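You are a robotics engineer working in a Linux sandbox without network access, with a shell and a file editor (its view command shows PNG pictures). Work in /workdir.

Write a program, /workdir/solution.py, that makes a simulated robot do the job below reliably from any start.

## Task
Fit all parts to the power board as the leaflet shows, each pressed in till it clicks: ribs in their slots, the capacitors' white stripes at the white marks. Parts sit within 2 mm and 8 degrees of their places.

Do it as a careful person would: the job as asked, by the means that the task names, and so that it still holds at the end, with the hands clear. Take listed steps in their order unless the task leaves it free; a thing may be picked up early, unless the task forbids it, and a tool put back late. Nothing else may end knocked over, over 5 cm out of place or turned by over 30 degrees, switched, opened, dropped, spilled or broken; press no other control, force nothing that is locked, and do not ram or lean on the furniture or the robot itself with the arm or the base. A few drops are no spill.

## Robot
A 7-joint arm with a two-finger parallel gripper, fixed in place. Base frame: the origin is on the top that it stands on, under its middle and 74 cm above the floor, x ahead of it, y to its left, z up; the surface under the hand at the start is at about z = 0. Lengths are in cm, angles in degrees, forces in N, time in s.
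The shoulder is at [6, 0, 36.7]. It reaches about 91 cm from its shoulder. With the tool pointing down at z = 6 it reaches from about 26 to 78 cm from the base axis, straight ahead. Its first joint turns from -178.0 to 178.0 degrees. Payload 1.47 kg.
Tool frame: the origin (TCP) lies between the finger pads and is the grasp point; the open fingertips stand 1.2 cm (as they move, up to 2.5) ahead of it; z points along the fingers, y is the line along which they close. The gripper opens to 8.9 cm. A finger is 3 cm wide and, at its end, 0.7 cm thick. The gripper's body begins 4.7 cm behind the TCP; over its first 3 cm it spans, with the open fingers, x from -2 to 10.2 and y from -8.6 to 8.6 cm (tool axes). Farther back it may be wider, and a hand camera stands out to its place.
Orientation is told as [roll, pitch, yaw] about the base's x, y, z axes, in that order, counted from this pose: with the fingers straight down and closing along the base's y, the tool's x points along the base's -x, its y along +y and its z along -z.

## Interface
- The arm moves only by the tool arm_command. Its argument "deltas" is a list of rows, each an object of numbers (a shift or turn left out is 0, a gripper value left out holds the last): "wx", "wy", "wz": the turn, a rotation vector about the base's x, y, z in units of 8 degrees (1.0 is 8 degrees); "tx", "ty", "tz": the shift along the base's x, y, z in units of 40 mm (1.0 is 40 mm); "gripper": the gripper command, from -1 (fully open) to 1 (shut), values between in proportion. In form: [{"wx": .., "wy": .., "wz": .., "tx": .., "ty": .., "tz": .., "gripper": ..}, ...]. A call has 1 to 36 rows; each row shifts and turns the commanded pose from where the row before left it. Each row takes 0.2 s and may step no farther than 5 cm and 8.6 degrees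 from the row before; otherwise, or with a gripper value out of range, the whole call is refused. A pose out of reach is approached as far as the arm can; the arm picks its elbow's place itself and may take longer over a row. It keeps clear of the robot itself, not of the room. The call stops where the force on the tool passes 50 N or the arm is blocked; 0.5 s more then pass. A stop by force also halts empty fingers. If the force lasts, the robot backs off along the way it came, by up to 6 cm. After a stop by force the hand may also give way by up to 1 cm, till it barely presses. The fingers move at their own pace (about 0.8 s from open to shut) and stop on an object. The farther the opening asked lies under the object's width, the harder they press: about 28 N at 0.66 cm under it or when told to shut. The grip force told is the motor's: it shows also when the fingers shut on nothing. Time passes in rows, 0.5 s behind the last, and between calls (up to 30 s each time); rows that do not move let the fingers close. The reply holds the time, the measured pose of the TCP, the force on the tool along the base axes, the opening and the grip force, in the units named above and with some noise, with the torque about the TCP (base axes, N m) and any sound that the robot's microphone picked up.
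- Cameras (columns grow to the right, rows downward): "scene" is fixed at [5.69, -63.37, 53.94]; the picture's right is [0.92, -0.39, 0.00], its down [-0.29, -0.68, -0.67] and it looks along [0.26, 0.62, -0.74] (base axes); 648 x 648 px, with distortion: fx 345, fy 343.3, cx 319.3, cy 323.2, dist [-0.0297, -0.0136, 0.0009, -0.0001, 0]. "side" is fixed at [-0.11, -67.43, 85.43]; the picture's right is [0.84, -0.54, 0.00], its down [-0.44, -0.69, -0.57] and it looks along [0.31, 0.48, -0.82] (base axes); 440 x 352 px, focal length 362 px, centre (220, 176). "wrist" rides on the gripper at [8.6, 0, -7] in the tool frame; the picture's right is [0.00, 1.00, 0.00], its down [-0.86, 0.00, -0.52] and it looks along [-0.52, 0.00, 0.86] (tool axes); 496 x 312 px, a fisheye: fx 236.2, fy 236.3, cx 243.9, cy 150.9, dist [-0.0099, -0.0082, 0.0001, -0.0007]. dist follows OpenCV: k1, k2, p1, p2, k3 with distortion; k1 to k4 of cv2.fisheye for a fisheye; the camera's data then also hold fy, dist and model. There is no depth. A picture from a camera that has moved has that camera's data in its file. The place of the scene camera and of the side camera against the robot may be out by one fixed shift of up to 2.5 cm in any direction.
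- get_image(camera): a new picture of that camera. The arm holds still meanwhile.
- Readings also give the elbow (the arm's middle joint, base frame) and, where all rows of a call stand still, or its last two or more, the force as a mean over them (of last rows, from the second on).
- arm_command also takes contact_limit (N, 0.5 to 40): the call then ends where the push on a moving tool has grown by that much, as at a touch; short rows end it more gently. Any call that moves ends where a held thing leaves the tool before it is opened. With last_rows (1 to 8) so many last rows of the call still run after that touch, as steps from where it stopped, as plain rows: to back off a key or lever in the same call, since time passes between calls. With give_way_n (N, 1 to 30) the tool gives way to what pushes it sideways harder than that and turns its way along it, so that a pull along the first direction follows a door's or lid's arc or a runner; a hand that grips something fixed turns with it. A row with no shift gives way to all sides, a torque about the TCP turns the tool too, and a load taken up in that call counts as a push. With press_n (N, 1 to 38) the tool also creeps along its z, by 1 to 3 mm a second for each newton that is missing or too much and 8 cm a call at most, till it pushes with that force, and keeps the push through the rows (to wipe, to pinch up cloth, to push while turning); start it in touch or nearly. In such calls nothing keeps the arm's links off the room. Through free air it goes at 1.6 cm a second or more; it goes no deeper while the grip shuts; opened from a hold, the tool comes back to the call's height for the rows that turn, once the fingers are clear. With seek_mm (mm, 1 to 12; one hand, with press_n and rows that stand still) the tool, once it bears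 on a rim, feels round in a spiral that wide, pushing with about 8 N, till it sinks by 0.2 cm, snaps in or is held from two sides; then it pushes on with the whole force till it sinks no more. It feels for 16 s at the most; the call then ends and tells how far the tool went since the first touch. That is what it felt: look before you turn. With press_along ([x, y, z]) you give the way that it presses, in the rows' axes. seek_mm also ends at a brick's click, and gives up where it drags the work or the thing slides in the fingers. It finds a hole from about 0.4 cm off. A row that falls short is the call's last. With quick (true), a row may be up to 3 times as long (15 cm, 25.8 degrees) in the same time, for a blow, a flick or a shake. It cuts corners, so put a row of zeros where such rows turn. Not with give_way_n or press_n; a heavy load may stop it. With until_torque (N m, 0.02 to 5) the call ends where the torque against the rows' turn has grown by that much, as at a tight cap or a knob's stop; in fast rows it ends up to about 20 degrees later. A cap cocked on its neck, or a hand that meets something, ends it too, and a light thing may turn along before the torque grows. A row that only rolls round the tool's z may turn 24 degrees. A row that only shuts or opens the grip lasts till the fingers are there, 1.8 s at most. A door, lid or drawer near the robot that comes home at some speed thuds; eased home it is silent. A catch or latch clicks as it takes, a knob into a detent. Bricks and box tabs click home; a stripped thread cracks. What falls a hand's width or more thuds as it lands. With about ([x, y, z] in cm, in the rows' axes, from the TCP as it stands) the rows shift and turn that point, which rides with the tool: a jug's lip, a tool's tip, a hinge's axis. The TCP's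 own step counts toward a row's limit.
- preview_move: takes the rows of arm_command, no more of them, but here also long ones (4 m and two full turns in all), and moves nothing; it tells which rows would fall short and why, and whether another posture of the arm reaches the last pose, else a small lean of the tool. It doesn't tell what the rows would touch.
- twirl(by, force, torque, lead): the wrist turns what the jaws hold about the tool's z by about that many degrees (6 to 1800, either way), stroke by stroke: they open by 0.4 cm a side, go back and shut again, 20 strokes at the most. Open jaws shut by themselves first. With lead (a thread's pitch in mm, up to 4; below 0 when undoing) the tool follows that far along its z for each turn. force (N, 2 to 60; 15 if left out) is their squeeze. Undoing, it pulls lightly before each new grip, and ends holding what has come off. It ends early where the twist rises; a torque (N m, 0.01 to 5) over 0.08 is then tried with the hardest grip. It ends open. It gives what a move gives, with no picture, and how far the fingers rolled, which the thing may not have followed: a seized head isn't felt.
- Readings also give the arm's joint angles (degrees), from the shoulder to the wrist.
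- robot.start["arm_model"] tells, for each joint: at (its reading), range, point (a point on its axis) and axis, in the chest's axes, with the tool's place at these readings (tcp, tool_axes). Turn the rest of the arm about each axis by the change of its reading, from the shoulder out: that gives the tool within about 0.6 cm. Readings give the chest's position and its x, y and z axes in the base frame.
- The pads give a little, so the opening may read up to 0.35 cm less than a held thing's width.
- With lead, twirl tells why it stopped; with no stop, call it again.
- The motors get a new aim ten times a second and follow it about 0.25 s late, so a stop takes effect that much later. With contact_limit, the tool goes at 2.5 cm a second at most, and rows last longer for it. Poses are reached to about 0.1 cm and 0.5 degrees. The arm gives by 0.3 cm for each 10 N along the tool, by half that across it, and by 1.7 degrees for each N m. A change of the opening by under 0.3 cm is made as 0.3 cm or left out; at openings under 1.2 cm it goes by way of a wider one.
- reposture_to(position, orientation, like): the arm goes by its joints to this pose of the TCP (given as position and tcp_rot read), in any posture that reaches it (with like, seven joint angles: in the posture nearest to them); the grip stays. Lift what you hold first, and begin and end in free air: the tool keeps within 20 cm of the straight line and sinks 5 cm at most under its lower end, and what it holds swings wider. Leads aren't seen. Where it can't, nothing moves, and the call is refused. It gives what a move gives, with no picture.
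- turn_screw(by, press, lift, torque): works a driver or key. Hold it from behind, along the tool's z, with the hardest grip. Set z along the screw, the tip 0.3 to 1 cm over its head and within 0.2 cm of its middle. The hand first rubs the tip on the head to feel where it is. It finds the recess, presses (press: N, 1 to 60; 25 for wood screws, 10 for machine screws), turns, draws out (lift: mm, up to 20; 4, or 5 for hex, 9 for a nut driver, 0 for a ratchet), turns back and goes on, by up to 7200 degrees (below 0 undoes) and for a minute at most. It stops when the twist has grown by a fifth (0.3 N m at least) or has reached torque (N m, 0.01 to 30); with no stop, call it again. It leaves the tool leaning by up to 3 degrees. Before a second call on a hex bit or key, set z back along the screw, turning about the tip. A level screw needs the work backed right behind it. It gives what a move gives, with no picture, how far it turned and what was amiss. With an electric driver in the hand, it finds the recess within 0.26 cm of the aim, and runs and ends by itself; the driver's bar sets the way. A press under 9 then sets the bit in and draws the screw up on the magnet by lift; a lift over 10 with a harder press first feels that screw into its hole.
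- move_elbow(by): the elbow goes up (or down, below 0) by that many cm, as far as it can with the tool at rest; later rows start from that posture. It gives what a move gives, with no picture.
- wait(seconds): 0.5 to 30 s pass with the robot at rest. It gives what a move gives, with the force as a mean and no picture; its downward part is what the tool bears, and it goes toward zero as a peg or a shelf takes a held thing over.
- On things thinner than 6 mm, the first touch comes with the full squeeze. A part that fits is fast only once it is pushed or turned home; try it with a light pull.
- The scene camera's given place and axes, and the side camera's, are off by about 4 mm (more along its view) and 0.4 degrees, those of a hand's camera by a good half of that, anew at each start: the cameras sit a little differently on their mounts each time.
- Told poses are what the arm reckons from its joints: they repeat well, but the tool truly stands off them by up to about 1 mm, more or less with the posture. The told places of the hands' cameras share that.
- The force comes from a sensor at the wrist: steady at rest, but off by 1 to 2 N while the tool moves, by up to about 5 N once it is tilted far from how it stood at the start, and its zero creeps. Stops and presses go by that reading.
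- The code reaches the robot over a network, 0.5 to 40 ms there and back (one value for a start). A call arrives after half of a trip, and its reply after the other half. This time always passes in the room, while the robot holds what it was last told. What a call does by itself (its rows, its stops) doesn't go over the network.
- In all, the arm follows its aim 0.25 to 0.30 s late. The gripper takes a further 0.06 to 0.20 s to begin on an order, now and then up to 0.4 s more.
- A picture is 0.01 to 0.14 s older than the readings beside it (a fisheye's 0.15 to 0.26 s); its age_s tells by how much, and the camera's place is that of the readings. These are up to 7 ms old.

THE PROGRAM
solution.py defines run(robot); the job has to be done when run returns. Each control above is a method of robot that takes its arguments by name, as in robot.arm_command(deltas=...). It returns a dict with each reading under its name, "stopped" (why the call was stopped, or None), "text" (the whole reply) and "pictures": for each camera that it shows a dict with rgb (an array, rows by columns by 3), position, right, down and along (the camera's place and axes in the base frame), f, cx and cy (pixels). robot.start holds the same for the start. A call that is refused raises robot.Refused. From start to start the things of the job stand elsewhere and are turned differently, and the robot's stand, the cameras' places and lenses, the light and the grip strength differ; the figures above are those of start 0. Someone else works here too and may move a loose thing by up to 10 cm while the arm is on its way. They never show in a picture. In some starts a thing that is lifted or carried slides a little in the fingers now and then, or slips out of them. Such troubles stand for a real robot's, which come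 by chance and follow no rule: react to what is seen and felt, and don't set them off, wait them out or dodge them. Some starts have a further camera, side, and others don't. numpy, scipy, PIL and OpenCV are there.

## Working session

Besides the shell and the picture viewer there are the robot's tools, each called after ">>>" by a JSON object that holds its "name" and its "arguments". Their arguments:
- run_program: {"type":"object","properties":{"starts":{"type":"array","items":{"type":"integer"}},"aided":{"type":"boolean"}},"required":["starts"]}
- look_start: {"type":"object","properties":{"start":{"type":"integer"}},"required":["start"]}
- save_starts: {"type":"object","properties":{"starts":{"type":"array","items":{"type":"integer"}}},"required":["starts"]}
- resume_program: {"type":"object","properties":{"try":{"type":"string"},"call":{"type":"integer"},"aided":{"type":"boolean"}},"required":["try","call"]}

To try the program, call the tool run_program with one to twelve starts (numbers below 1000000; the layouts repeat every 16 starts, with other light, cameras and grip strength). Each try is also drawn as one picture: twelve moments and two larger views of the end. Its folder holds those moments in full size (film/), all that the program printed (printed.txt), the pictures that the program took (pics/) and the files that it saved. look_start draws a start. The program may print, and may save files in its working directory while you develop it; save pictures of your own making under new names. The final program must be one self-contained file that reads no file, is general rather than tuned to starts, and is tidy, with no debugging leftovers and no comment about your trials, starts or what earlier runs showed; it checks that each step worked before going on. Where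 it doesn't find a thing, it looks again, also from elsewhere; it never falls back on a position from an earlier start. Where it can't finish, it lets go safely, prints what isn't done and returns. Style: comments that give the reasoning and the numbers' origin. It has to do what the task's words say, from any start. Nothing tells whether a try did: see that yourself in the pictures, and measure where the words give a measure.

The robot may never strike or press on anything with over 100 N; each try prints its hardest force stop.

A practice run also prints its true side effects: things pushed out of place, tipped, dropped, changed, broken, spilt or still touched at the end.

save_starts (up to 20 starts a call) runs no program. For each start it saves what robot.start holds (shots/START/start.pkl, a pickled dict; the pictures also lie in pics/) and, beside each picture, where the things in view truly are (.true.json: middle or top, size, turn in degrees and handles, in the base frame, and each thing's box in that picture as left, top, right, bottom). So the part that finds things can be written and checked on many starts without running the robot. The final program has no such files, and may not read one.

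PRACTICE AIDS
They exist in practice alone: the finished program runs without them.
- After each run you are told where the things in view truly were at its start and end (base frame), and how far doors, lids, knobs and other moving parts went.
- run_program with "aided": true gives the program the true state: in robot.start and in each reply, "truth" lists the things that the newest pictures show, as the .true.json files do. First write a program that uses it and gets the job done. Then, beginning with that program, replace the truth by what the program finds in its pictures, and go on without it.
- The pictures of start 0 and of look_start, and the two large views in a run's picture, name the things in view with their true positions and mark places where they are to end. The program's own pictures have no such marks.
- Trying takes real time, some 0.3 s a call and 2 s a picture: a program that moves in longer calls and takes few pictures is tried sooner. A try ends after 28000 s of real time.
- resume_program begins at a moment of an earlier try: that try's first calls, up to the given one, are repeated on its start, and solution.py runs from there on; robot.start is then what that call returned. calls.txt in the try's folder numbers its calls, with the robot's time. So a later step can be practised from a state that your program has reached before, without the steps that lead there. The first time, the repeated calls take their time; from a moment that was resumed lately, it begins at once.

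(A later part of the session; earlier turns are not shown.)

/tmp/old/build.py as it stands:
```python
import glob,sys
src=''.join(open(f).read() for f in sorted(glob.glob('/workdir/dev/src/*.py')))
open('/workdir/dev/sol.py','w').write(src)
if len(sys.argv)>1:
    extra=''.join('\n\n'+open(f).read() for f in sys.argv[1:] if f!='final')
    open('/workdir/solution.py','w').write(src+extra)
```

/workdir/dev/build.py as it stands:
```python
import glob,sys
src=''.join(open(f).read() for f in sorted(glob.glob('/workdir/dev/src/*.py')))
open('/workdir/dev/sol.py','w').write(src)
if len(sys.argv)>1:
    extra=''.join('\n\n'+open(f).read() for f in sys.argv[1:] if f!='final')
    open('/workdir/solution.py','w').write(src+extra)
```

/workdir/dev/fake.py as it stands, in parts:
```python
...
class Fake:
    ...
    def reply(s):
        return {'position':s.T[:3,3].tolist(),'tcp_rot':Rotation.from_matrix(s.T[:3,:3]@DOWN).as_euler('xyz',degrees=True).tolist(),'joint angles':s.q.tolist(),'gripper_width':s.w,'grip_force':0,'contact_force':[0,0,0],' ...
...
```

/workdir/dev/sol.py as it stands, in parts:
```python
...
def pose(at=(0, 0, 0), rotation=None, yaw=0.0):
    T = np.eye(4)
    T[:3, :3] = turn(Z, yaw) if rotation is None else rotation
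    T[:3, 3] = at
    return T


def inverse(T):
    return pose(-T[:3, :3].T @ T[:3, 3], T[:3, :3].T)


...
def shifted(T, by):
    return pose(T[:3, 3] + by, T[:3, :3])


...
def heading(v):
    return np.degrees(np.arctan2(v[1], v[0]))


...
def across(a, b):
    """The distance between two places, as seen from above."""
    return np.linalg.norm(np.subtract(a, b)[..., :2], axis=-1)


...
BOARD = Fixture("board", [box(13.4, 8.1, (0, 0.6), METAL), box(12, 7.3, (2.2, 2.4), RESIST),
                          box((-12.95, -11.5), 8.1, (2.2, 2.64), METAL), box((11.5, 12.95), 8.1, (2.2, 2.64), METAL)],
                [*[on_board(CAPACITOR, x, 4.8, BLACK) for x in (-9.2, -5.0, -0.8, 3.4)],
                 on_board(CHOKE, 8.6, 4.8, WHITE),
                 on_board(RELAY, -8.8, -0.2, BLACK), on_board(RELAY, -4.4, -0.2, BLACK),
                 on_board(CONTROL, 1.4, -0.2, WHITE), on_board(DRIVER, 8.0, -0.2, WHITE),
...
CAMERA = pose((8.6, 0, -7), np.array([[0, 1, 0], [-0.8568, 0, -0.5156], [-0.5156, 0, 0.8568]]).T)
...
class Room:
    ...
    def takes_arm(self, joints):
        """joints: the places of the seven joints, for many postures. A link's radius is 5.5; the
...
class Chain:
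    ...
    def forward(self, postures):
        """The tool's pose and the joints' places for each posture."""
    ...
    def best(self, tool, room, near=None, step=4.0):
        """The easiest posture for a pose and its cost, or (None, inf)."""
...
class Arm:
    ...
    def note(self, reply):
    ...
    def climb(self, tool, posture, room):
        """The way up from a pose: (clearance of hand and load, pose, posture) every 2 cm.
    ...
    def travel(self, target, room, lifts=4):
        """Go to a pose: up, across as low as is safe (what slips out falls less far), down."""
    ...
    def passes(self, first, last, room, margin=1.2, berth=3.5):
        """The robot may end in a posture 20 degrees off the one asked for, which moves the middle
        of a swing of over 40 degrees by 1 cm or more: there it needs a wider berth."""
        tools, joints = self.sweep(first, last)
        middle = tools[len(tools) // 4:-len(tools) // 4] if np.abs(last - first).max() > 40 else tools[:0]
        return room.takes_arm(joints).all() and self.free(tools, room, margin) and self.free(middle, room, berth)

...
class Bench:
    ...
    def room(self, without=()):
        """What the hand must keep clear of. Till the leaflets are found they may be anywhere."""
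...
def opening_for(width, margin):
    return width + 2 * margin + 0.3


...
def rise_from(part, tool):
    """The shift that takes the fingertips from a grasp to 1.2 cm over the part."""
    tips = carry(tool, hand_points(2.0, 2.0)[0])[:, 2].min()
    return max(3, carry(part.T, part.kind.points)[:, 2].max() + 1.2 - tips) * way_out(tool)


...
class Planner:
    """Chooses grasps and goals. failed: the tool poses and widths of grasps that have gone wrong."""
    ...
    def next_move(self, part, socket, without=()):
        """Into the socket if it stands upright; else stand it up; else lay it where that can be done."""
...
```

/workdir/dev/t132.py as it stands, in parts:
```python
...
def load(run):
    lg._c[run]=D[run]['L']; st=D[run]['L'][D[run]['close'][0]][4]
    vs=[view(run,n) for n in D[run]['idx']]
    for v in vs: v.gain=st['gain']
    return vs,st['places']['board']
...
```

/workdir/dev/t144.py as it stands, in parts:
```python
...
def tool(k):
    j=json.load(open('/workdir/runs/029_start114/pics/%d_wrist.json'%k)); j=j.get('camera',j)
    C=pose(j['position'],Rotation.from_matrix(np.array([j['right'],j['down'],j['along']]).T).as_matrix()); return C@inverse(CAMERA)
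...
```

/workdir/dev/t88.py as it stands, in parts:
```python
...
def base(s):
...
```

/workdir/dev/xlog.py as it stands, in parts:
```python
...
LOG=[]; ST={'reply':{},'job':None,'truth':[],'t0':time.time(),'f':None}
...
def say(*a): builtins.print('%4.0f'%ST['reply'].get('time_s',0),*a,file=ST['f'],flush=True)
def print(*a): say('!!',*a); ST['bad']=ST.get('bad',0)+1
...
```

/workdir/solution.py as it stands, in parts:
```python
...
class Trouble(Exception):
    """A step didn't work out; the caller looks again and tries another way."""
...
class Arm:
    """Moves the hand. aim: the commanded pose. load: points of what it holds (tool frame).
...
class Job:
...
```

View /workdir/v/m.png

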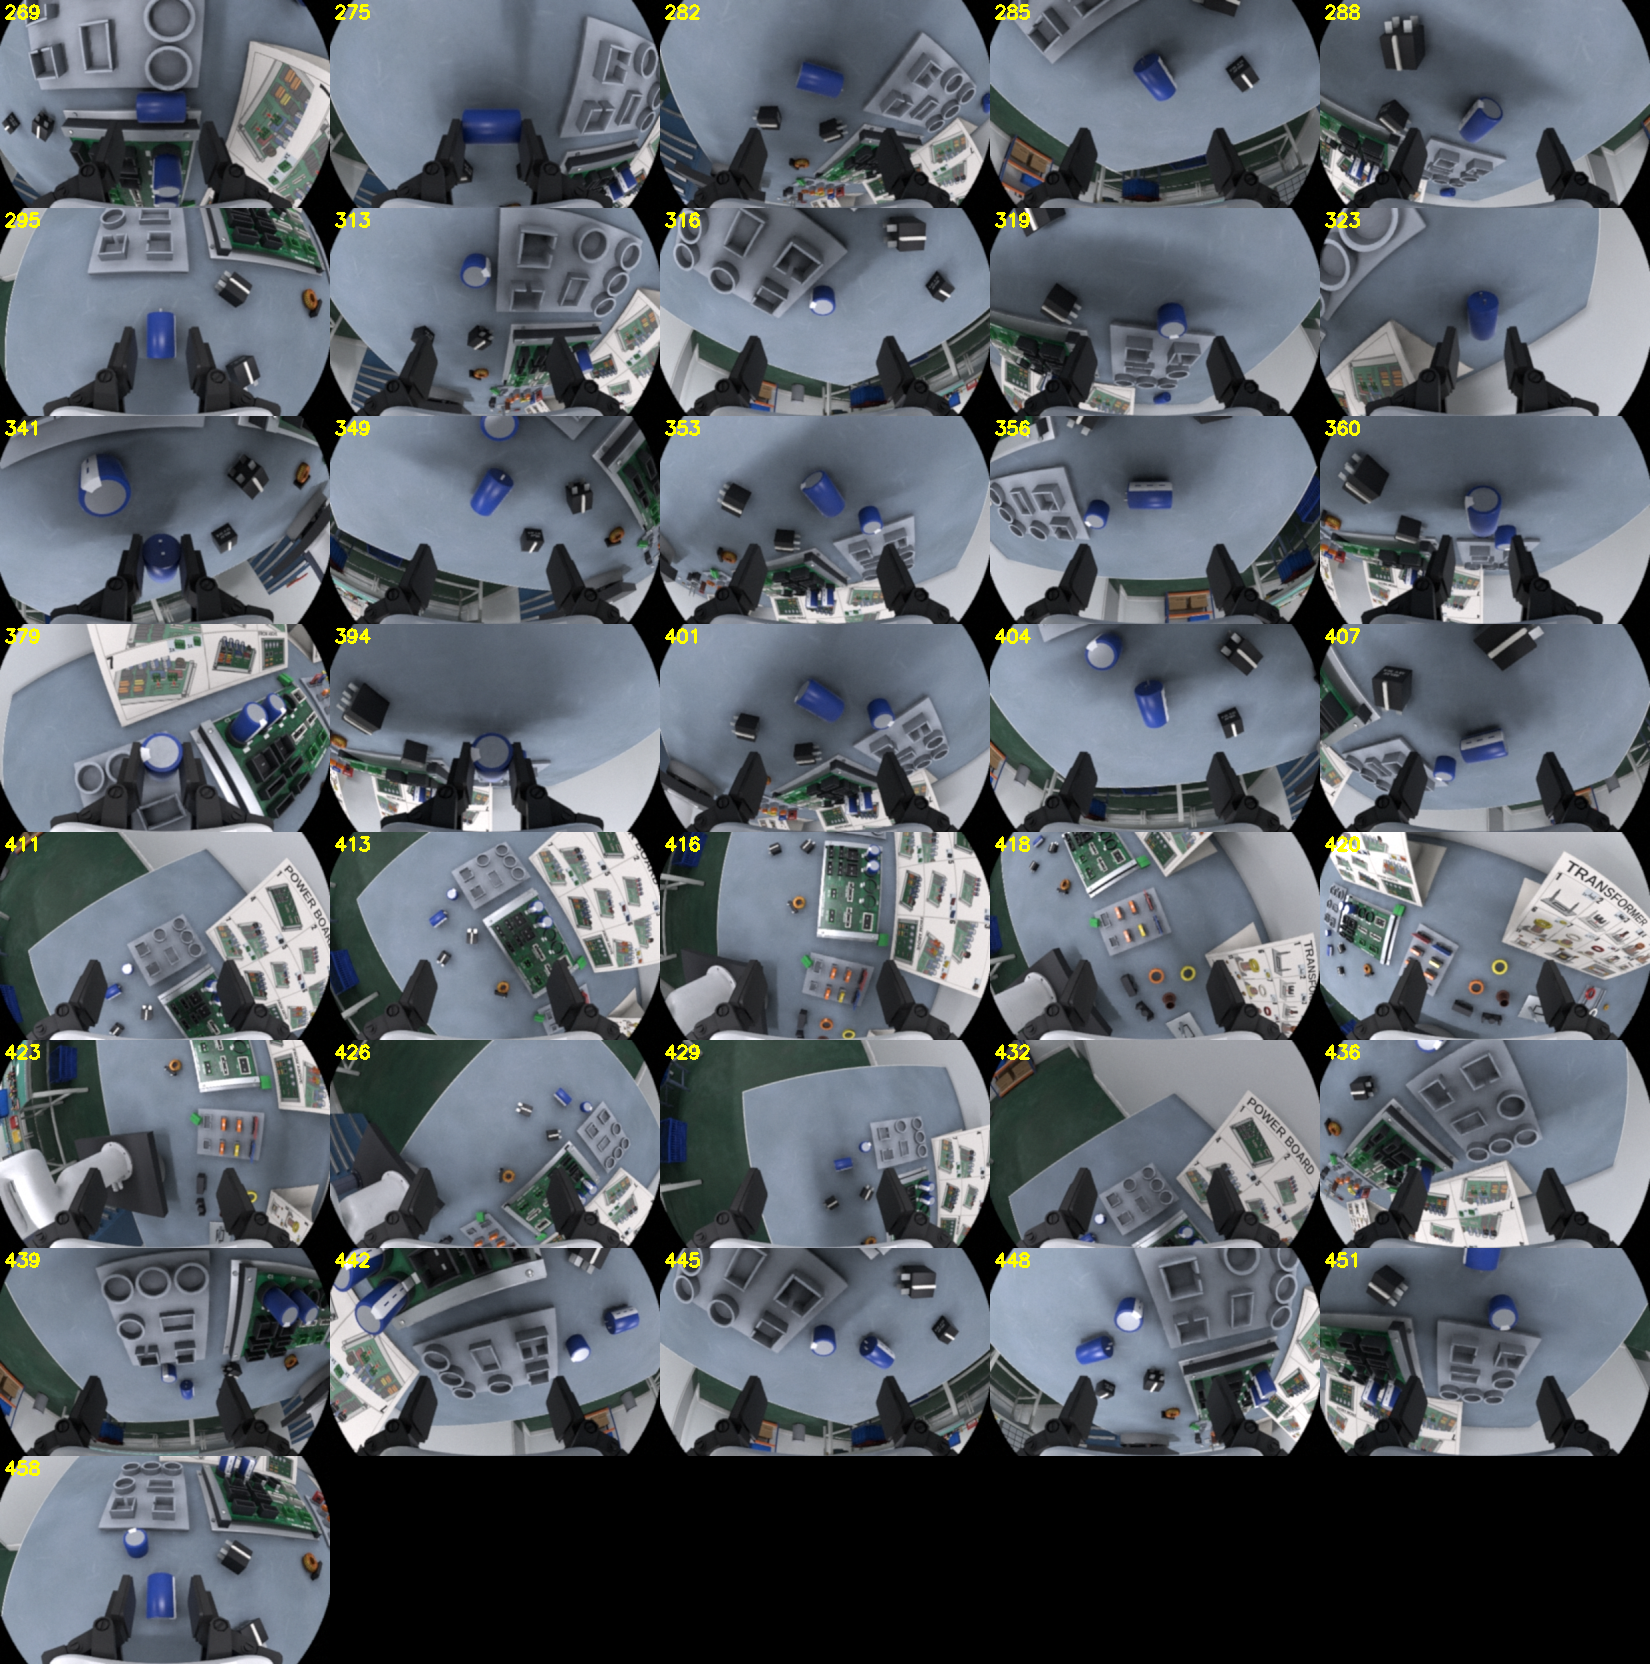

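```bash
cd /workdir/runs; cat > /workdir/dev/seq.py <<'E'
import json,glob,sys,numpy as np
run,a,b=sys.argv[1],int(sys.argv[2]),int(sys.argv[3])
d='/workdir/runs/'+run
fs=sorted(glob.glob(d+'/pics/*_wrist.json'),key=lambda f:int(f.split('/')[-1].split('_')[0]))[1:]
calls=[l.split() for l in open(d+'/calls.txt')]
k=0;out=''
for c in calls:
    n=int(c[0])
    if c[3]=='get_image':
        j=json.load(open(fs[k]));name=fs[k].split('/')[-1].split('_')[0];k+=1
        if a<=n<=b: print('%s| call %d t %s pic %s cam'%(out,n,c[1],name),np.round(j['position']),'along',np.round(j['along'],1))
        out=''
    else: out+={'arm_command':'a','reposture_to':'R'}.get(c[3],'?')
E
python3 /workdir/dev/seq.py 038_start140 60 330 | cut -c1-120; echo; python3 /workdir/dev/seq.py 038_start145 60 330 | cut -c1-120
```

```text
aRRa| call 61 t 142.4 pic 073 cam [12. 20. 17.] along [ 0.1  0.7 -0.7]
aaRa| call 66 t 153.9 pic 079 cam [16. 40. 17.] along [-0.1 -0.7 -0.7]
Ra| call 69 t 158.2 pic 083 cam [19. 21. 17.] along [-0.4  0.6 -0.7]
RRa| call 73 t 163.0 pic 087 cam [ 1. 35. 14.] along [ 0.7 -0.2 -0.7]
aRRa| call 78 t 175.5 pic 093 cam [12. 20. 17.] along [ 0.1  0.7 -0.7]
aaRa| call 83 t 186.9 pic 099 cam [16. 40. 17.] along [-0.1 -0.7 -0.7]
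Ra| call 86 t 191.2 pic 103 cam [19. 21. 17.] along [-0.4  0.6 -0.7]
aRRa| call 91 t 197.7 pic 108 cam [ 1. 35. 14.] along [ 0.7 -0.2 -0.7]
aRRa| call 96 t 208.8 pic 114 cam [12. 20. 17.] along [ 0.1  0.7 -0.7]
aaRa| call 101 t 220.5 pic 120 cam [16. 40. 17.] along [-0.1 -0.7 -0.7]
Ra| call 104 t 225.1 pic 123 cam [19. 21. 17.] along [-0.4  0.6 -0.7]
RRa| call 108 t 230.1 pic 128 cam [ 1. 35. 14.] along [ 0.7 -0.2 -0.7]
aRRa| call 113 t 243.0 pic 134 cam [12. 20. 17.] along [ 0.1  0.7 -0.7]
aaRa| call 118 t 255.2 pic 140 cam [16. 40. 17.] along [-0.1 -0.7 -0.7]
Ra| call 121 t 259.5 pic 143 cam [19. 21. 17.] along [-0.4  0.6 -0.7]
RRa| call 125 t 264.3 pic 147 cam [ 1. 35. 14.] along [ 0.7 -0.2 -0.7]
aRRa| call 130 t 275.6 pic 153 cam [12. 20. 17.] along [ 0.1  0.7 -0.7]
aaRa| call 135 t 286.6 pic 159 cam [16. 40. 17.] along [-0.1 -0.7 -0.7]
Ra| call 138 t 291.0 pic 162 cam [19. 21. 17.] along [-0.4  0.6 -0.7]
RRa| call 142 t 295.8 pic 166 cam [ 1. 35. 14.] along [ 0.7 -0.2 -0.7]
aRRa| call 147 t 306.8 pic 172 cam [12. 20. 17.] along [ 0.1  0.7 -0.7]
aaRa| call 152 t 317.9 pic 177 cam [16. 40. 17.] along [-0.1 -0.7 -0.7]
Ra| call 155 t 322.3 pic 181 cam [19. 21. 17.] along [-0.4  0.6 -0.7]
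RRa| call 159 t 327.0 pic 185 cam [ 1. 35. 14.] along [ 0.7 -0.2 -0.7]
aRRa| call 164 t 338.6 pic 191 cam [12. 20. 17.] along [ 0.1  0.7 -0.7]
aaRa| call 169 t 349.8 pic 196 cam [16. 40. 17.] along [-0.1 -0.7 -0.7]
Ra| call 172 t 354.3 pic 199 cam [19. 21. 17.] along [-0.4  0.6 -0.7]
RRa| call 176 t 359.0 pic 204 cam [ 1. 35. 14.] along [ 0.7 -0.2 -0.7]
aRRa| call 181 t 372.1 pic 209 cam [12. 20. 17.] along [ 0.1  0.7 -0.7]
aaRa| call 186 t 383.6 pic 215 cam [16. 40. 17.] along [-0.1 -0.7 -0.7]
Ra| call 189 t 387.9 pic 218 cam [19. 21. 17.] along [-0.4  0.6 -0.7]
RRa| call 193 t 392.7 pic 222 cam [ 1. 35. 14.] along [ 0.7 -0.2 -0.7]
aRRa| call 198 t 404.9 pic 228 cam [12. 20. 17.] along [ 0.1  0.7 -0.7]
aaRa| call 203 t 416.6 pic 233 cam [16. 40. 17.] along [-0.1 -0.7 -0.7]
Ra| call 206 t 421.1 pic 236 cam [19. 21. 17.] along [-0.4  0.6 -0.7]
RRa| call 210 t 425.8 pic 241 cam [ 1. 35. 14.] along [ 0.7 -0.2 -0.7]
aRRa| call 215 t 438.1 pic 246 cam [12. 20. 17.] along [ 0.1  0.7 -0.7]
aaRa| call 220 t 449.5 pic 252 cam [16. 40. 17.] along [-0.1 -0.7 -0.7]
Ra| call 223 t 453.8 pic 255 cam [19. 21. 17.] along [-0.4  0.6 -0.7]
RRa| call 227 t 458.5 pic 259 cam [ 1. 35. 14.] along [ 0.7 -0.2 -0.7]
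aRRa| call 232 t 470.2 pic 264 cam [12. 20. 17.] along [ 0.1  0.7 -0.7]
aaRa| call 237 t 482.0 pic 270 cam [16. 40. 17.] along [-0.1 -0.7 -0.7]
Ra| call 240 t 486.5 pic 273 cam [19. 21. 17.] along [-0.4  0.6 -0.7]
RRa| call 244 t 491.3 pic 277 cam [ 1. 35. 14.] along [ 0.7 -0.2 -0.7]
aRRRa| call 250 t 505.2 pic 284 cam [12. 20. 17.] along [ 0.1  0.7 -0.7]
aRRRa| call 256 t 519.3 pic 290 cam [ 7. 35. 17.] along [ 0.4 -0.3 -0.9]
aaaaaRRRRRRRRRRRRRRRRRa| call 280 t 548.8 pic 315 cam [21. 41. 17.] along [ 0.5 -0.1 -0.9]
aaaaaaaaaaaRRa| call 295 t 572.6 pic 331 cam [32. 29. 18.] along [-0.1  0.7 -0.7]
a| call 297 t 575.2 pic 333 cam [25. 35. 15.] along [-0.1  0.7 -0.7]
aRRa| call 302 t 586.1 pic 338 cam [10. 45. 12.] along [ 0.7  0.  -0.7]
aRRa| call 307 t 595.3 pic 344 cam [29. 47. 17.] along [-0.5 -0.2 -0.9]
aRRa| call 312 t 609.1 pic 349 cam [20. 61. 18.] along [-0.4 -0.3 -0.9]
aRRa| call 317 t 620.4 pic 355 cam [ 7. 50. 15.] along [ 0.6  0.5 -0.7]
Ra| call 320 t 622.9 pic 358 cam [12. 43. 13.] along [ 0.1  0.7 -0.7]
aRRa| call 325 t 637.9 pic 363 cam [14. 55. 18.] along [ 0.1  0.2 -1. ]

Ra| call 60 t 124.0 pic 073 cam [51. 11. 15.] along [-0.1 -0.7 -0.7]
Ra| call 63 t 129.0 pic 077 cam [39. -3. 15.] along [ 0.7  0.2 -0.7]
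aRRa| call 68 t 142.7 pic 083 cam [51.  1. 18.] along [-0.2 -0.1 -1. ]
aaaaaRRRRRRRRRRRRa| call 87 t 164.3 pic 105 cam [58.  1.  8.] along [-0.9 -0.4 -0.2]
aaaaaaaRa| call 97 t 181.2 pic 116 cam [57. -4. 17.] along [-0.7 -0.  -0.7]
Ra| call 100 t 184.6 pic 120 cam [ 41. -13.  17.] along [ 0.4  0.6 -0.7]
Ra| call 103 t 189.4 pic 123 cam [41.  5. 17.] along [ 0.4 -0.6 -0.7]
Ra| call 106 t 195.0 pic 127 cam [54.  3. 17.] along [-0.6 -0.5 -0.7]
aRRa| call 111 t 207.7 pic 133 cam [36. -6. 15.] along [ 0.7  0.2 -0.7]
aaaaaaRRRRRRRRa| call 127 t 227.1 pic 150 cam [ 41. -26.  17.] along [-0.4  0.4 -0.9]
aaaaaaaaaaaaRaaaaaaaaRRa| call 152 t 265.2 pic 178 cam [ 25. -17.  18.] along [ 0.7 -0.2 -0.7]
Ra| call 155 t 269.3 pic 182 cam [52. 14. 15.] along [-0.4 -0.6 -0.7]
Ra| call 158 t 272.6 pic 185 cam [52. -4. 15.] along [-0.4  0.6 -0.7]
Ra| call 161 t 276.2 pic 188 cam [37.  5. 15.] along [ 0.7 -0.  -0.7]
aaaaaRa| call 169 t 300.0 pic 198 cam [55. -1. 15.] along [-0.6  0.5 -0.7]
Ra| call 172 t 303.3 pic 201 cam [49. 16. 15.] along [-0.1 -0.7 -0.7]
Ra| call 175 t 307.0 pic 204 cam [37.  2. 15.] along [ 0.7  0.2 -0.7]
aRa| call 179 t 320.7 pic 209 cam [43. -7.  9.] along [ 0.3  0.8 -0.5]
aaaaRRRRRRa| call 191 t 335.4 pic 221 cam [48. -0. 19.] along [-0.2 -0.4 -0.9]
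aaaaaRRa| call 200 t 352.3 pic 231 cam [ 52. -13.  17.] along [-0.4  0.6 -0.7]
Ra| call 203 t 355.6 pic 235 cam [52.  5. 17.] along [-0.4 -0.6 -0.7]
Ra| call 206 t 359.6 pic 238 cam [36. -4. 17.] along [ 0.7 -0.  -0.7]
Ra| call 209 t 365.5 pic 241 cam [44.  7. 17.] along [ 0.1 -0.7 -0.7]
aRRa| call 214 t 373.9 pic 246 cam [54. -1. 17.] along [-0.5 -0.2 -0.9]
aaaaaRRRRRRRRRRa| call 231 t 395.1 pic 265 cam [ 38. -17.  17.] along [-0.4 -0.4 -0.9]
aaaaaaaaaaaRRRRRa| call 249 t 426.3 pic 284 cam [ 22. -20.  18.] along [ 0.7 -0.2 -0.7]
aRRRRa| call 256 t 440.0 pic 291 cam [ 53. -18.  15.] along [-0.7  0.  -0.7]
RRa| call 260 t 443.9 pic 296 cam [ 37. -27.  15.] along [ 0.4  0.6 -0.7]
aRa| call 264 t 451.9 pic 300 cam [37. -9. 15.] along [ 0.4 -0.6 -0.7]
RRa| call 268 t 461.6 pic 304 cam [60. -8. 15.] along [-0.4 -0.6 -0.7]
aRRa| call 273 t 470.0 pic 310 cam [ 50. -21.  17.] along [ 0.4  0.3 -0.9]
RRa| call 277 t 475.6 pic 314 cam [44. -9. 12.] along [ 0.5 -0.4 -0.7]
a| call 279 t 485.5 pic 316 cam [ 39. -12.  14.] along [ 0.3 -0.4 -0.9]
aaaaRRRaaaRRa| call 293 t 505.3 pic 331 cam [ 45. -25.  15.] along [ 0.1  0.7 -0.7]
aRRa| call 298 t 511.6 pic 336 cam [ 57. -11.  15.] along [-0.7 -0.2 -0.7]
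RRa| call 302 t 516.0 pic 340 cam [39. -7. 15.] along [ 0.6 -0.5 -0.7]
aRRa| call 307 t 531.5 pic 346 cam [ 59. -14.   9.] along [-0.9  0.1 -0.5]
aaaaRRRRRRRRRa| call 322 t 549.7 pic 361 cam [47. -0. 19.] along [-0.1 -0.5 -0.9]
```

```bash
cd /workdir/dev; cat fake.py; echo ----; cat t88.py; echo ----; sed -n 1,80p xlog.py | cut -c1-220
```

```text
from t_util import *
class Fake:
    class Refused(Exception): pass
    def __init__(s,n=0,q=None):
        s.start=pickle.load(open('/workdir/shots/%d/start.pkl'%n,'rb')); s.c=Chain(s.start); s.q=np.array(s.start['joint angles'] if q is None else q,float)
        s.T=s.c.forward(s.q[None])[0][0]; s.w=8.88; s.t=0; s.start={**s.start,**s.reply()}; s.calls=[]
    def reply(s):
        return {'position':s.T[:3,3].tolist(),'tcp_rot':Rotation.from_matrix(s.T[:3,:3]@DOWN).as_euler('xyz',degrees=True).tolist(),'joint angles':s.q.tolist(),'gripper_width':s.w,'grip_force':0,'contact_force':[0,0,0],'text':'','stopped':None,'time_s':s.t}
    def arm_command(s,deltas,**k):
        for r in deltas:
            st=np.array([r.get(x,0) for x in('tx','ty','tz','wx','wy','wz')])*np.repeat([4,np.radians(8)],3)
            s.T=nudged(s.T,st); s.w=8.88*(1-r['gripper'])/2; s.t+=.2
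            if st.any():
                q=s.c.postures(s.T,1.)
                if len(q): s.q=q[np.sum((q-s.q)**2,1).argmin()]
                else: print('fake: unreachable row')
        s.t+=.5; s.calls.append('rows%d'%len(deltas)); return s.reply()
    def reposture_to(s,position,orientation,like):
        s.t+=.75+np.abs(s.q-like).max()/50; s.q=np.array(like); s.T=s.c.forward(s.q[None])[0][0]; s.calls.append('swing'); return s.reply()
def bench(run,q=None):
    info=pickle.load(open('/workdir/runs/%s/info.pkl'%run,'rb')); r=Fake(0,q); a=Arm(r); e=Eye(a); b=Bench(a,e)
    e.gain,e.mount=info['gain'],info['mount']
    b.places={f:info['places'][f.name] for f in(BOARD,RING_BLOCK,CARD_BLOCK) if f.name in info['places']}
    b.leaflets=[Solid(T,s.half,s.colour) for T,s in zip(info['leaflets'],LEAFLET*2)]; b.wall=[Solid(info['wall'],(110,4,45),WHITE)]
    return b,info
----
from lg import *
import lg,json,glob,sys,time,os
RUNS={0:'016_start16',1:'017_start17',2:'015_start2',3:'017_start19',4:'015_start4',5:'016_start21',6:'014_start6',7:'015_start7',8:'015_start8',9:'017_start25',10:'017_start26',11:'016_start27',12:'017_start28',13:'017_start29',14:'016_start30',15:'017_start31'}
def base(s):
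    f='/workdir/dev/b88_%d.pkl'%s
    if not os.path.exists(f):
        run=RUNS[s]; Lg=L(run); n=next(i for i,e in enumerate(Lg) if len(e[4]['places'])==3 and 'grasp' in e[0])
        b=bench(run,n); pickle.dump(({k.name:T for k,T in b.places.items()},[(x.T,x.half) for x in b.leaflets],b.wall[0].T,b.bare,b.table,b.clutter),open(f,'wb')); lg._c.clear()
    pl,lf,wall,bare,table,clutter=pickle.load(open(f,'rb'))
    a=Arm(Fake(0)); b=Bench(a,Eye(a)); b.places={f:pl[f.name] for f in(BOARD,RING_BLOCK,CARD_BLOCK)}
    b.leaflets=[Solid(T,h,WHITE) for T,h in lf]; b.wall=[Solid(wall,(110,4,45),WHITE)]; b.bare,b.table,b.clutter=bare,table,clutter
    seen=[]
    for fn in glob.glob('/workdir/shots/%d/pics/*.true.json'%s):
        t=json.load(open(fn)); t=t if isinstance(t,list) else t.get('things',t)
        for x in t:
            if x['name'] in KN and all(across(x['centre'],c)>1 for c in seen):
                seen.append(x['centre']); k=KN[x['name']]; R=turn(Z,x['yaw'])@turn(X,x['tilt'] if x['tilt']>3 else 0)
                b.parts.append(Part(k,pose(np.array(x['centre'])-R@(0,.1*(k.rib is not None),0),R),True)); b.clutter[across(PLAN,x['centre'])<5]=0
    return b
if __name__=='__main__':
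  for s in map(int,sys.argv[1:]):
    b=base(s); P=Planner(b); o=[]; t0=time.time()
    for so in BOARD.sockets:
        if so.kind in (CONTROL,DRIVER,FUSE_20,FUSE_40): ps=[p for p in b.loose() if p.kind is so.kind][:1]; ms=[]
        else: ps=[p for p in b.loose() if p.kind is so.kind]; ms=[m for m in (P.next_move(p,so) for p in ps) if m]
        if not ps: o.append('MISSING'); continue
        if ms: m=min(ms,key=lambda m:m.cost); p=m.part; o.append('%s %.0f%s'%(p.kind.name[:3],m.cost,'F' if m.goal.final else 'U' if m.goal.T[2,2]>.9 else 'L'))
        else:
            p=ps[0]
            if so.kind not in (CONTROL,DRIVER,FUSE_20,FUSE_40): o.append('%s NONE%s shove %s'%(p.kind.name[:3],p.T[:2,3].round(),bool(P.push(p.T[:3,3]*[1,1,0],b.room(without=[p])))))
        p.T=b.places[BOARD]@so.seat; p.socket=so
    print(s,len(b.parts),' | '.join(o),'%.0fs'%(time.time()-t0),flush=True)
----
import pickle, time, traceback, sys, builtins
np.set_printoptions(suppress=True,precision=2,linewidth=250)
LOG=[]; ST={'reply':{},'job':None,'truth':[],'t0':time.time(),'f':None}
def desc(T): return '%s%s'%(np.round(T[:3,3],2),np.round(Rotation.from_matrix(T[:3,:3]).as_euler('xyz',degrees=True),1))
def say(*a): builtins.print('%4.0f'%ST['reply'].get('time_s',0),*a,file=ST['f'],flush=True)
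def print(*a): say('!!',*a); ST['bad']=ST.get('bad',0)+1
_note=Arm.note
def note(self,reply):
    ST['reply']={k:v for k,v in reply.items() if k not in('pictures','truth')}; _note(self,reply)
    h=[l for l in reply['text'].splitlines() if l.startswith('heard')]
    if h and ST['f']: say('   ',h[0])
    if ST['f'] and reply['stopped'] and 'force on the tool has grown' not in reply['stopped'] and not any(w in reply['stopped'] for w in ('sank','felt','spiral','changed by as much')): say('   STOP',reply['stopped'][:110
Arm.note=note
def state():
    j=ST['job']; b=j.bench; h=j.hand
    return dict(places={f.name:T for f,T in b.places.items()},parts=[(p.kind.name,p.T.copy(),p.sure,p.socket and BOARD.sockets.index(p.socket)) for p in b.parts],
      blobs=[(x.hue,x.place,x.strength,x.real) for x in b.blobs],held=h.part and h.part.kind.name,hold=h.hold,mount=b.eye.mount,gain=b.eye.gain,leaflets=[s.T for s in b.leaflets],wall=b.wall and b.wall[0].T,tool=j.arm.to
def _logged(self):
    o=self.arm.robot.get_image(camera="wrist"); p=o["pictures"]["wrist"]; ST['truth']=o.get('truth',[])
    names=[f.name for f in traceback.extract_stack()[-8:-1] if f.name!='g']
    q=dict(p); q['rgb']=cv2.imencode('.png',p['rgb'])[1]
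    LOG.append(('/'.join(names),q,ST['reply'],ST['truth'],state()))
    view=View(p,self.mount,self.gain); w=self.arm.width
    view.hand=moved(finger_solids(w,w)+bulk_solids(w)[:5],self.arm.tool); view.n=len(LOG)-1
    return view
Eye.snap=_logged
def terr(kind,T,axes=np.eye(3)):
    c=[t for t in ST['truth'] if t['name']==kind.name]
    if not c: return ''
    tr=min(c,key=lambda t:np.linalg.norm(T[:3,3]-t['centre'])); mid=carry(T,(0,.1*(kind.rib is not None),0))
    ya=(heading(T[:3,0])-tr['yaw']+180)%360-180
    if kind.twofold: ya=(ya+90)%180-90
    return 'ERR%s tilt %.0f/%d yaw %.0f'%((mid-tr['centre'])@axes,lean(T[:3,2]),tr['tilt'],ya)
def wrap(cls,name,before=None,after=None):
    f=getattr(cls,name)
    def g(self,*a,**k):
        s=before(self,*a,**k) if before else None
        r=f(self,*a,**k)
        if after: after(self,r,s,*a,**k)
        return r
    setattr(cls,name,g)
REF=False
def intool(h,first=False):
    c=[t for t in ST['truth'] if t['name']==h.part.kind.name]
    if not c: return ''
    T=h.arm.tool@h.hold; tr=min(c,key=lambda t:np.linalg.norm(T[:3,3]-t['centre'])); p=carry(inverse(h.arm.tool),tr['centre'])
    if first: ST['p0']=p
    d=p-ST['p0']
    return 'SLID%s'%d if np.linalg.norm(d)>.3 else ''
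def dm(m):
    t0,t1=m.part.T@m.G,m.goal.T@m.G
    return '%s at %s cost %.1f w %.1f mg %.2f lean %.0f->%.0f %s %s'%(m.part.kind.name,m.part.T[:3,3].round(0),m.cost,m.width,m.margin,lean(-t0[:3,2]),lean(-t1[:3,2]),m.goal.fixture.name[-10:] if m.goal.fixture else 'tab
wrap(Hand,'grasp',lambda s,m:say('TAKE',dm(m)),lambda s,r,b,m:(REF and s.eye.snap(),say('  took w %.2f grip %.0f'%(s.arm.width,ST['reply']['grip_force']))))
wrap(Hand,'last_look',None,lambda s,r,b,p:say('  hover #%d moved %s'%(len(LOG)-1,r),terr(p.kind,shifted(p.T,r))))
wrap(Hand,'slide',lambda s,x:say('SLIDE',desc(x.first),x.last[:3,3],x.opening),lambda s,r,_,x:say('  slid to',s.arm.tool[:3,3]))
FITLOG=[]
_align=align
def align(*a,**k):
    f=_align(*a,**k); FITLOG.append(f); del FITLOG[:-8]; return f
def _ch(s,r,b,v):
    f=min(FITLOG[:4],key=lambda f:f.left); t=FITLOG[4]
    say('  hold #%d sh %.2f e %.2f tip %.0f gain %.2f d %s'%(v.n,f.share,f.edges,apart(t.T,s.arm.tool@b)[1],t.left/max(f.left,1e-6),(offset(s.hold,b)*[1,1,1,57,57,57])[[0,2,4]]),terr(s.part.kind,s.arm.tool@s.hold),'SLID'
wrap(Hand,'check_hold',lambda s,v:(FITLOG.clear(),s.hold)[1],_ch)
def _cs(s,r,b,v,g): say('  socket d %s e %.2f'%(r[:2,3]-g.T[:2,3],max(f.edges for f in FITLOG[-2:])))
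wrap(Hand,'check_socket',None,_cs)
def off():
    h=ST['job'].hand; a=h.arm
    return 'f %s off %s'%((a.force-a.zero).round(0),(a.tool@h.hold)[:3,3]-ST['T'][:3,3] if h.part else a.tool[:3,3])
def _ap(s,r,b,g): ST['T']=r; say('  touch',off(),'' if 'force on' in (s.arm.stopped or '') else (s.arm.stopped or 'no stop')[:60])
wrap(Hand,'approach',None,_ap)
def _pr(s,r,b,force,**k):
    if force>1: say('  seek %d'%k['seek_mm'] if k else '  press',off(),(r or 'None')[17:45])
wrap(Arm,'press',None,_pr)
_fo=Arm.follow
def follow(self,*a,**k):
    r=_fo(self,*a,**k)
    if ST.get('bear') is not None: ST['bear'].append((self.force-self.zero,self.tool))
    return r
Arm.follow=follow
def _b0(s,*a): ST['bear']=[]; return s.tool
```

```bash
cd /workdir/runs; python3 - <<'E'
import cv2,numpy as np
ims=[]
for run,ns in (('038_start140',(73,79,83,87,290,315)),('038_start145',(296,300,304,310,314,316))):
    for n in ns:
        im=cv2.imread('%s/pics/%03d_wrist.png'%(run,n)); cv2.putText(im,run[-3:]+' %d'%n,(4,18),0,0.6,(0,255,255),2); ims.append(im)
cv2.imwrite('/workdir/v/m.png',np.vstack([np.hstack(ims[i:i+3]) for i in range(0,len(ims),3)]))
E
python3 /workdir/dev/seq.py 038_start145 330 470 | cut -c1-130
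```

```text
aaaaaaaRRa| call 333 t 570.0 pic 373 cam [ 51. -13.  17.] along [-0.4  0.6 -0.7]
Ra| call 336 t 573.2 pic 376 cam [52.  5. 17.] along [-0.4 -0.6 -0.7]
Ra| call 339 t 576.8 pic 379 cam [36. -4. 17.] along [ 0.7 -0.  -0.7]
RRa| call 343 t 584.8 pic 384 cam [ 52. -13.  17.] along [-0.4  0.6 -0.7]
aRRa| call 348 t 592.7 pic 389 cam [54.  1. 17.] along [-0.4 -0.3 -0.9]
aaaaaRRRRRRRRRa| call 364 t 613.2 pic 405 cam [ 25. -34.  16.] along [ 0.3  0.4 -0.9]
aaaaaaaaaaRRRRa| call 380 t 642.9 pic 422 cam [ 24. -17.  18.] along [ 0.4 -0.6 -0.7]
aRRa| call 385 t 652.5 pic 428 cam [ 51. -11.  17.] along [ 0.5 -0.3 -0.8]
aaaaRRRRRRRRRRa| call 401 t 671.0 pic 444 cam [59. -4. 10.] along [-0.9 -0.  -0.5]
aaaaaaa| call 409 t 684.8 pic 453 cam [57. -4. 17.] along [-0.7 -0.  -0.7]
Ra| call 412 t 688.1 pic 456 cam [ 41. -13.  17.] along [ 0.4  0.6 -0.7]
Ra| call 415 t 693.0 pic 459 cam [41.  5. 17.] along [ 0.4 -0.6 -0.7]
Ra| call 418 t 700.5 pic 462 cam [ 44. -14.  17.] along [ 0.1  0.7 -0.7]
a| call 420 t 704.2 pic 464 cam [ 51. -13.  17.] along [-0.2  0.5 -0.9]
aaaaaRRRRRRRa| call 434 t 723.1 pic 479 cam [ 16. -29.  16.] along [ 0.5 -0.  -0.9]
aaaaaaaaaaa| call 446 t 740.5 pic 491 cam [ 16. -26.  18.] along [ 0.5 -0.2 -0.9]
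RRa| call 450 t 745.6 pic 495 cam [-11. -59.  15.] along [ 0.4  0.6 -0.7]
RRa| call 454 t 750.4 pic 499 cam [  5. -50.  15.] along [-0.7 -0.  -0.7]
RRa| call 458 t 756.4 pic 503 cam [-11. -41.  15.] along [ 0.4 -0.6 -0.7]
Ra| call 461 t 772.3 pic 507 cam [-16. -50.  15.] along [ 0.7 -0.  -0.7]
aRRRRRa| call 469 t 807.8 pic 515 cam [34. -4. 15.] along [-0.4  0.6 -0.7]
```

View /workdir/v/m.png

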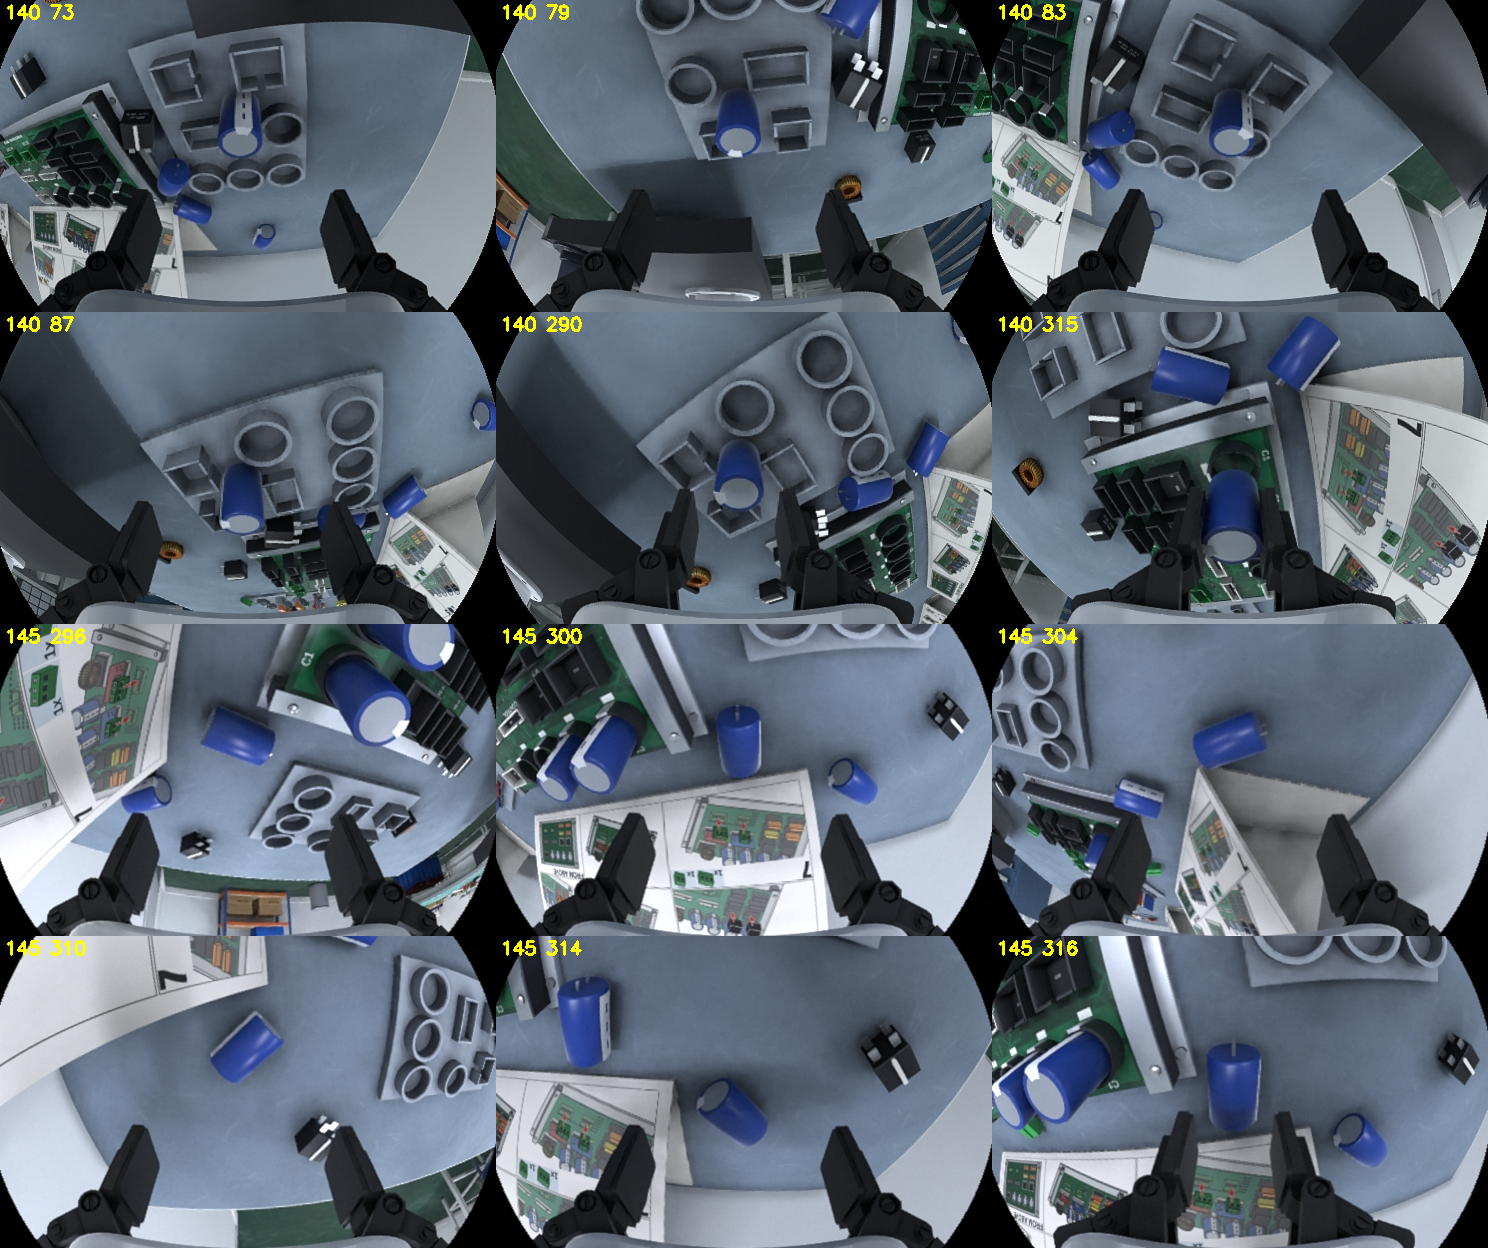

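```bash
cd /workdir/dev; python3 build.py; cat > t191.py <<'E'
from t88 import *
def tool_of(run,n):
    j=json.load(open('/workdir/runs/%s/pics/%03d_wrist.json'%(run,n)))
    from scipy.spatial.transform import Rotation as Ro
    R=Ro.from_matrix(np.array([j['right'],j['down'],j['along']]).T).as_matrix()
    return pose(j['position'],R)@inverse(CAMERA)
def put(b,q):
    r=b.arm.robot; r.q=np.array(q); r.T=r.c.forward(r.q[None])[0][0]; b.arm.note(r.reply()); b.arm.aim=b.arm.tool; r.calls=[]
def why(a,target,room):
    goal,c=a.chain.best(target,room,a.joints,step=1.0)
    print('   from',a.joints.round(),'to',goal.round(),'cost %.1f'%c)
    ways=a.climb(a.aim,a.joints,room),a.climb(target,goal,room)
    for w in ways: print('   climb %.1f..%.1f'%(w[0][0],w[-1][0]),'passes',''.join('01'[bool(a.passes(s[2],s[2],room))] for s in w),'arm',''.join('01'[bool(room.takes_arm(a.chain.forward(s[2][None])[1])[0])] for s in w),w[-1][2].round(),w[-1][1][:3,3].round())
if __name__=='__main__':
    b=base(12); a=b.arm; P=Planner(b); room=b.room()
    T=tool_of('038_start140',73); q,_=a.chain.best(T,room,step=1.0)
    p=min(b.parts,key=lambda p:across(p.T[:3,3],(14,30,0))); print(p.T[:3,3].round(1),heading(p.T[:3,0]))
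    for k in range(4):
        put(b,q); m=P.next_move(p,BOARD.sockets[0]); tool=p.T@m.G; a.opening=opening_for(m.width,m.margin); tgt=shifted(tool,rise_from(p,tool)); t0=time.time()
        try: a.travel(tgt,room); print('ok',a.robot.calls,m.cost)
        except Trouble as t: print(t,round(m.cost,1),tgt[:3,3].round(1),'%.1fs'%(time.time()-t0)); put(b,q); why(a,tgt,room)
        P.failed.append((tool,m.width))
E
python3 t191.py
```

```text
[14.1 30.2  3.4] -20.0
ok ['rows4', 'swing', 'swing', 'swing', 'rows6'] 2.604288428730394
ok ['rows4', 'swing', 'swing', 'swing', 'rows6'] 2.620855031972693
ok ['rows2', 'swing', 'swing', 'swing', 'rows4'] 2.6267571384393604
ok ['rows2', 'swing', 'swing', 'swing', 'rows4'] 2.674900736222717
```

```bash
cd /workdir/dev; grep -n "3600" xlog.py | cut -c1-200; sed -n 91,112p xlog.py | cut -c1-200; cat > xway.py <<'E'
_tr=Arm.travel
def travel(self,target,room,lifts=4):
    before=(self.joints.copy(),self.aim.copy(),self.opening,self.width,self.load)
    try: return _tr(self,target,room,lifts)
    except Trouble as t:
        if 'no free way' in str(t) and not getattr(t,'seen',0):
            t.seen=1; k=ST['nw']=ST.get('nw',0)+1
            say('   NOWAY',k,'joints',self.joints.round(),'at',self.tool[:3,3].round(),'to',target[:3,3].round(),'lifts',lifts,'pic',len(LOG)-1)
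            if k<=8:
                import zlib
                pickle.dump((before,target,zlib.compress(room.maps[0].tobytes())),open('noway%d.pkl'%k,'wb'))
        raise
Arm.travel=travel
E
cat > xshort.py <<'E'
_f3=Job.fill
def _fill3(s,so):
    if so is BOARD.sockets[4]: raise Trouble('stop on purpose')
    return _f3(s,so)
Job.fill=_fill3
E
python3 build.py xlog.py xway.py xshort.py
```

```text
98:    if len(LOG)>800 or ST['reply']['time_s']>3600: raise RuntimeError('too long')
wrap(Bench,'survey',None,_sv); wrap(Bench,'search',None,_sv)
wrap(Hand,'press_home',None,lambda s,r,b,p:say('  press_home',p.kind.name,r))
def _in(s,r,b):
    for p in s.bench.parts:
        if p.socket: say('FINAL',p.kind.name,terr(p.kind,s.bench.places[BOARD]@p.socket.seat))
wrap(Job,'inspect',None,_in)
def _fill(s,r,b,*a):
    if len(LOG)>800 or ST['reply']['time_s']>3600: raise RuntimeError('too long')
wrap(Job,'examine',None,_fill)
wrap(Job,'fill',lambda s,so:say('SOCKET',BOARD.sockets.index(so),so.kind.name,'real %.0f'%(time.time()-ST['t0'])))
_init=Job.__init__
def init(s,robot): _init(s,robot); ST['job']=s
Job.__init__=init
_run=run
def run(robot):
    ST['f']=open('log.txt','w'); ST['t0']=time.time()
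    try: _run(robot)
    except BaseException: say(traceback.format_exc()[-1500:]); builtins.print('CRASH')
    finally:
        j=ST['job']
        m='END fitted %d troubles %d sim %.0f real %.0f'%(sum(bool(p.socket) for p in j.bench.parts),ST.get('bad',0)-1,ST['reply']['time_s'],time.time()-ST['t0']); say(m); builtins.print(m)
        pickle.dump(LOG,open('log.pkl','wb')); pickle.dump((j.bench.bare,j.bench.table,j.bench.clutter),open('table.pkl','wb'))
```

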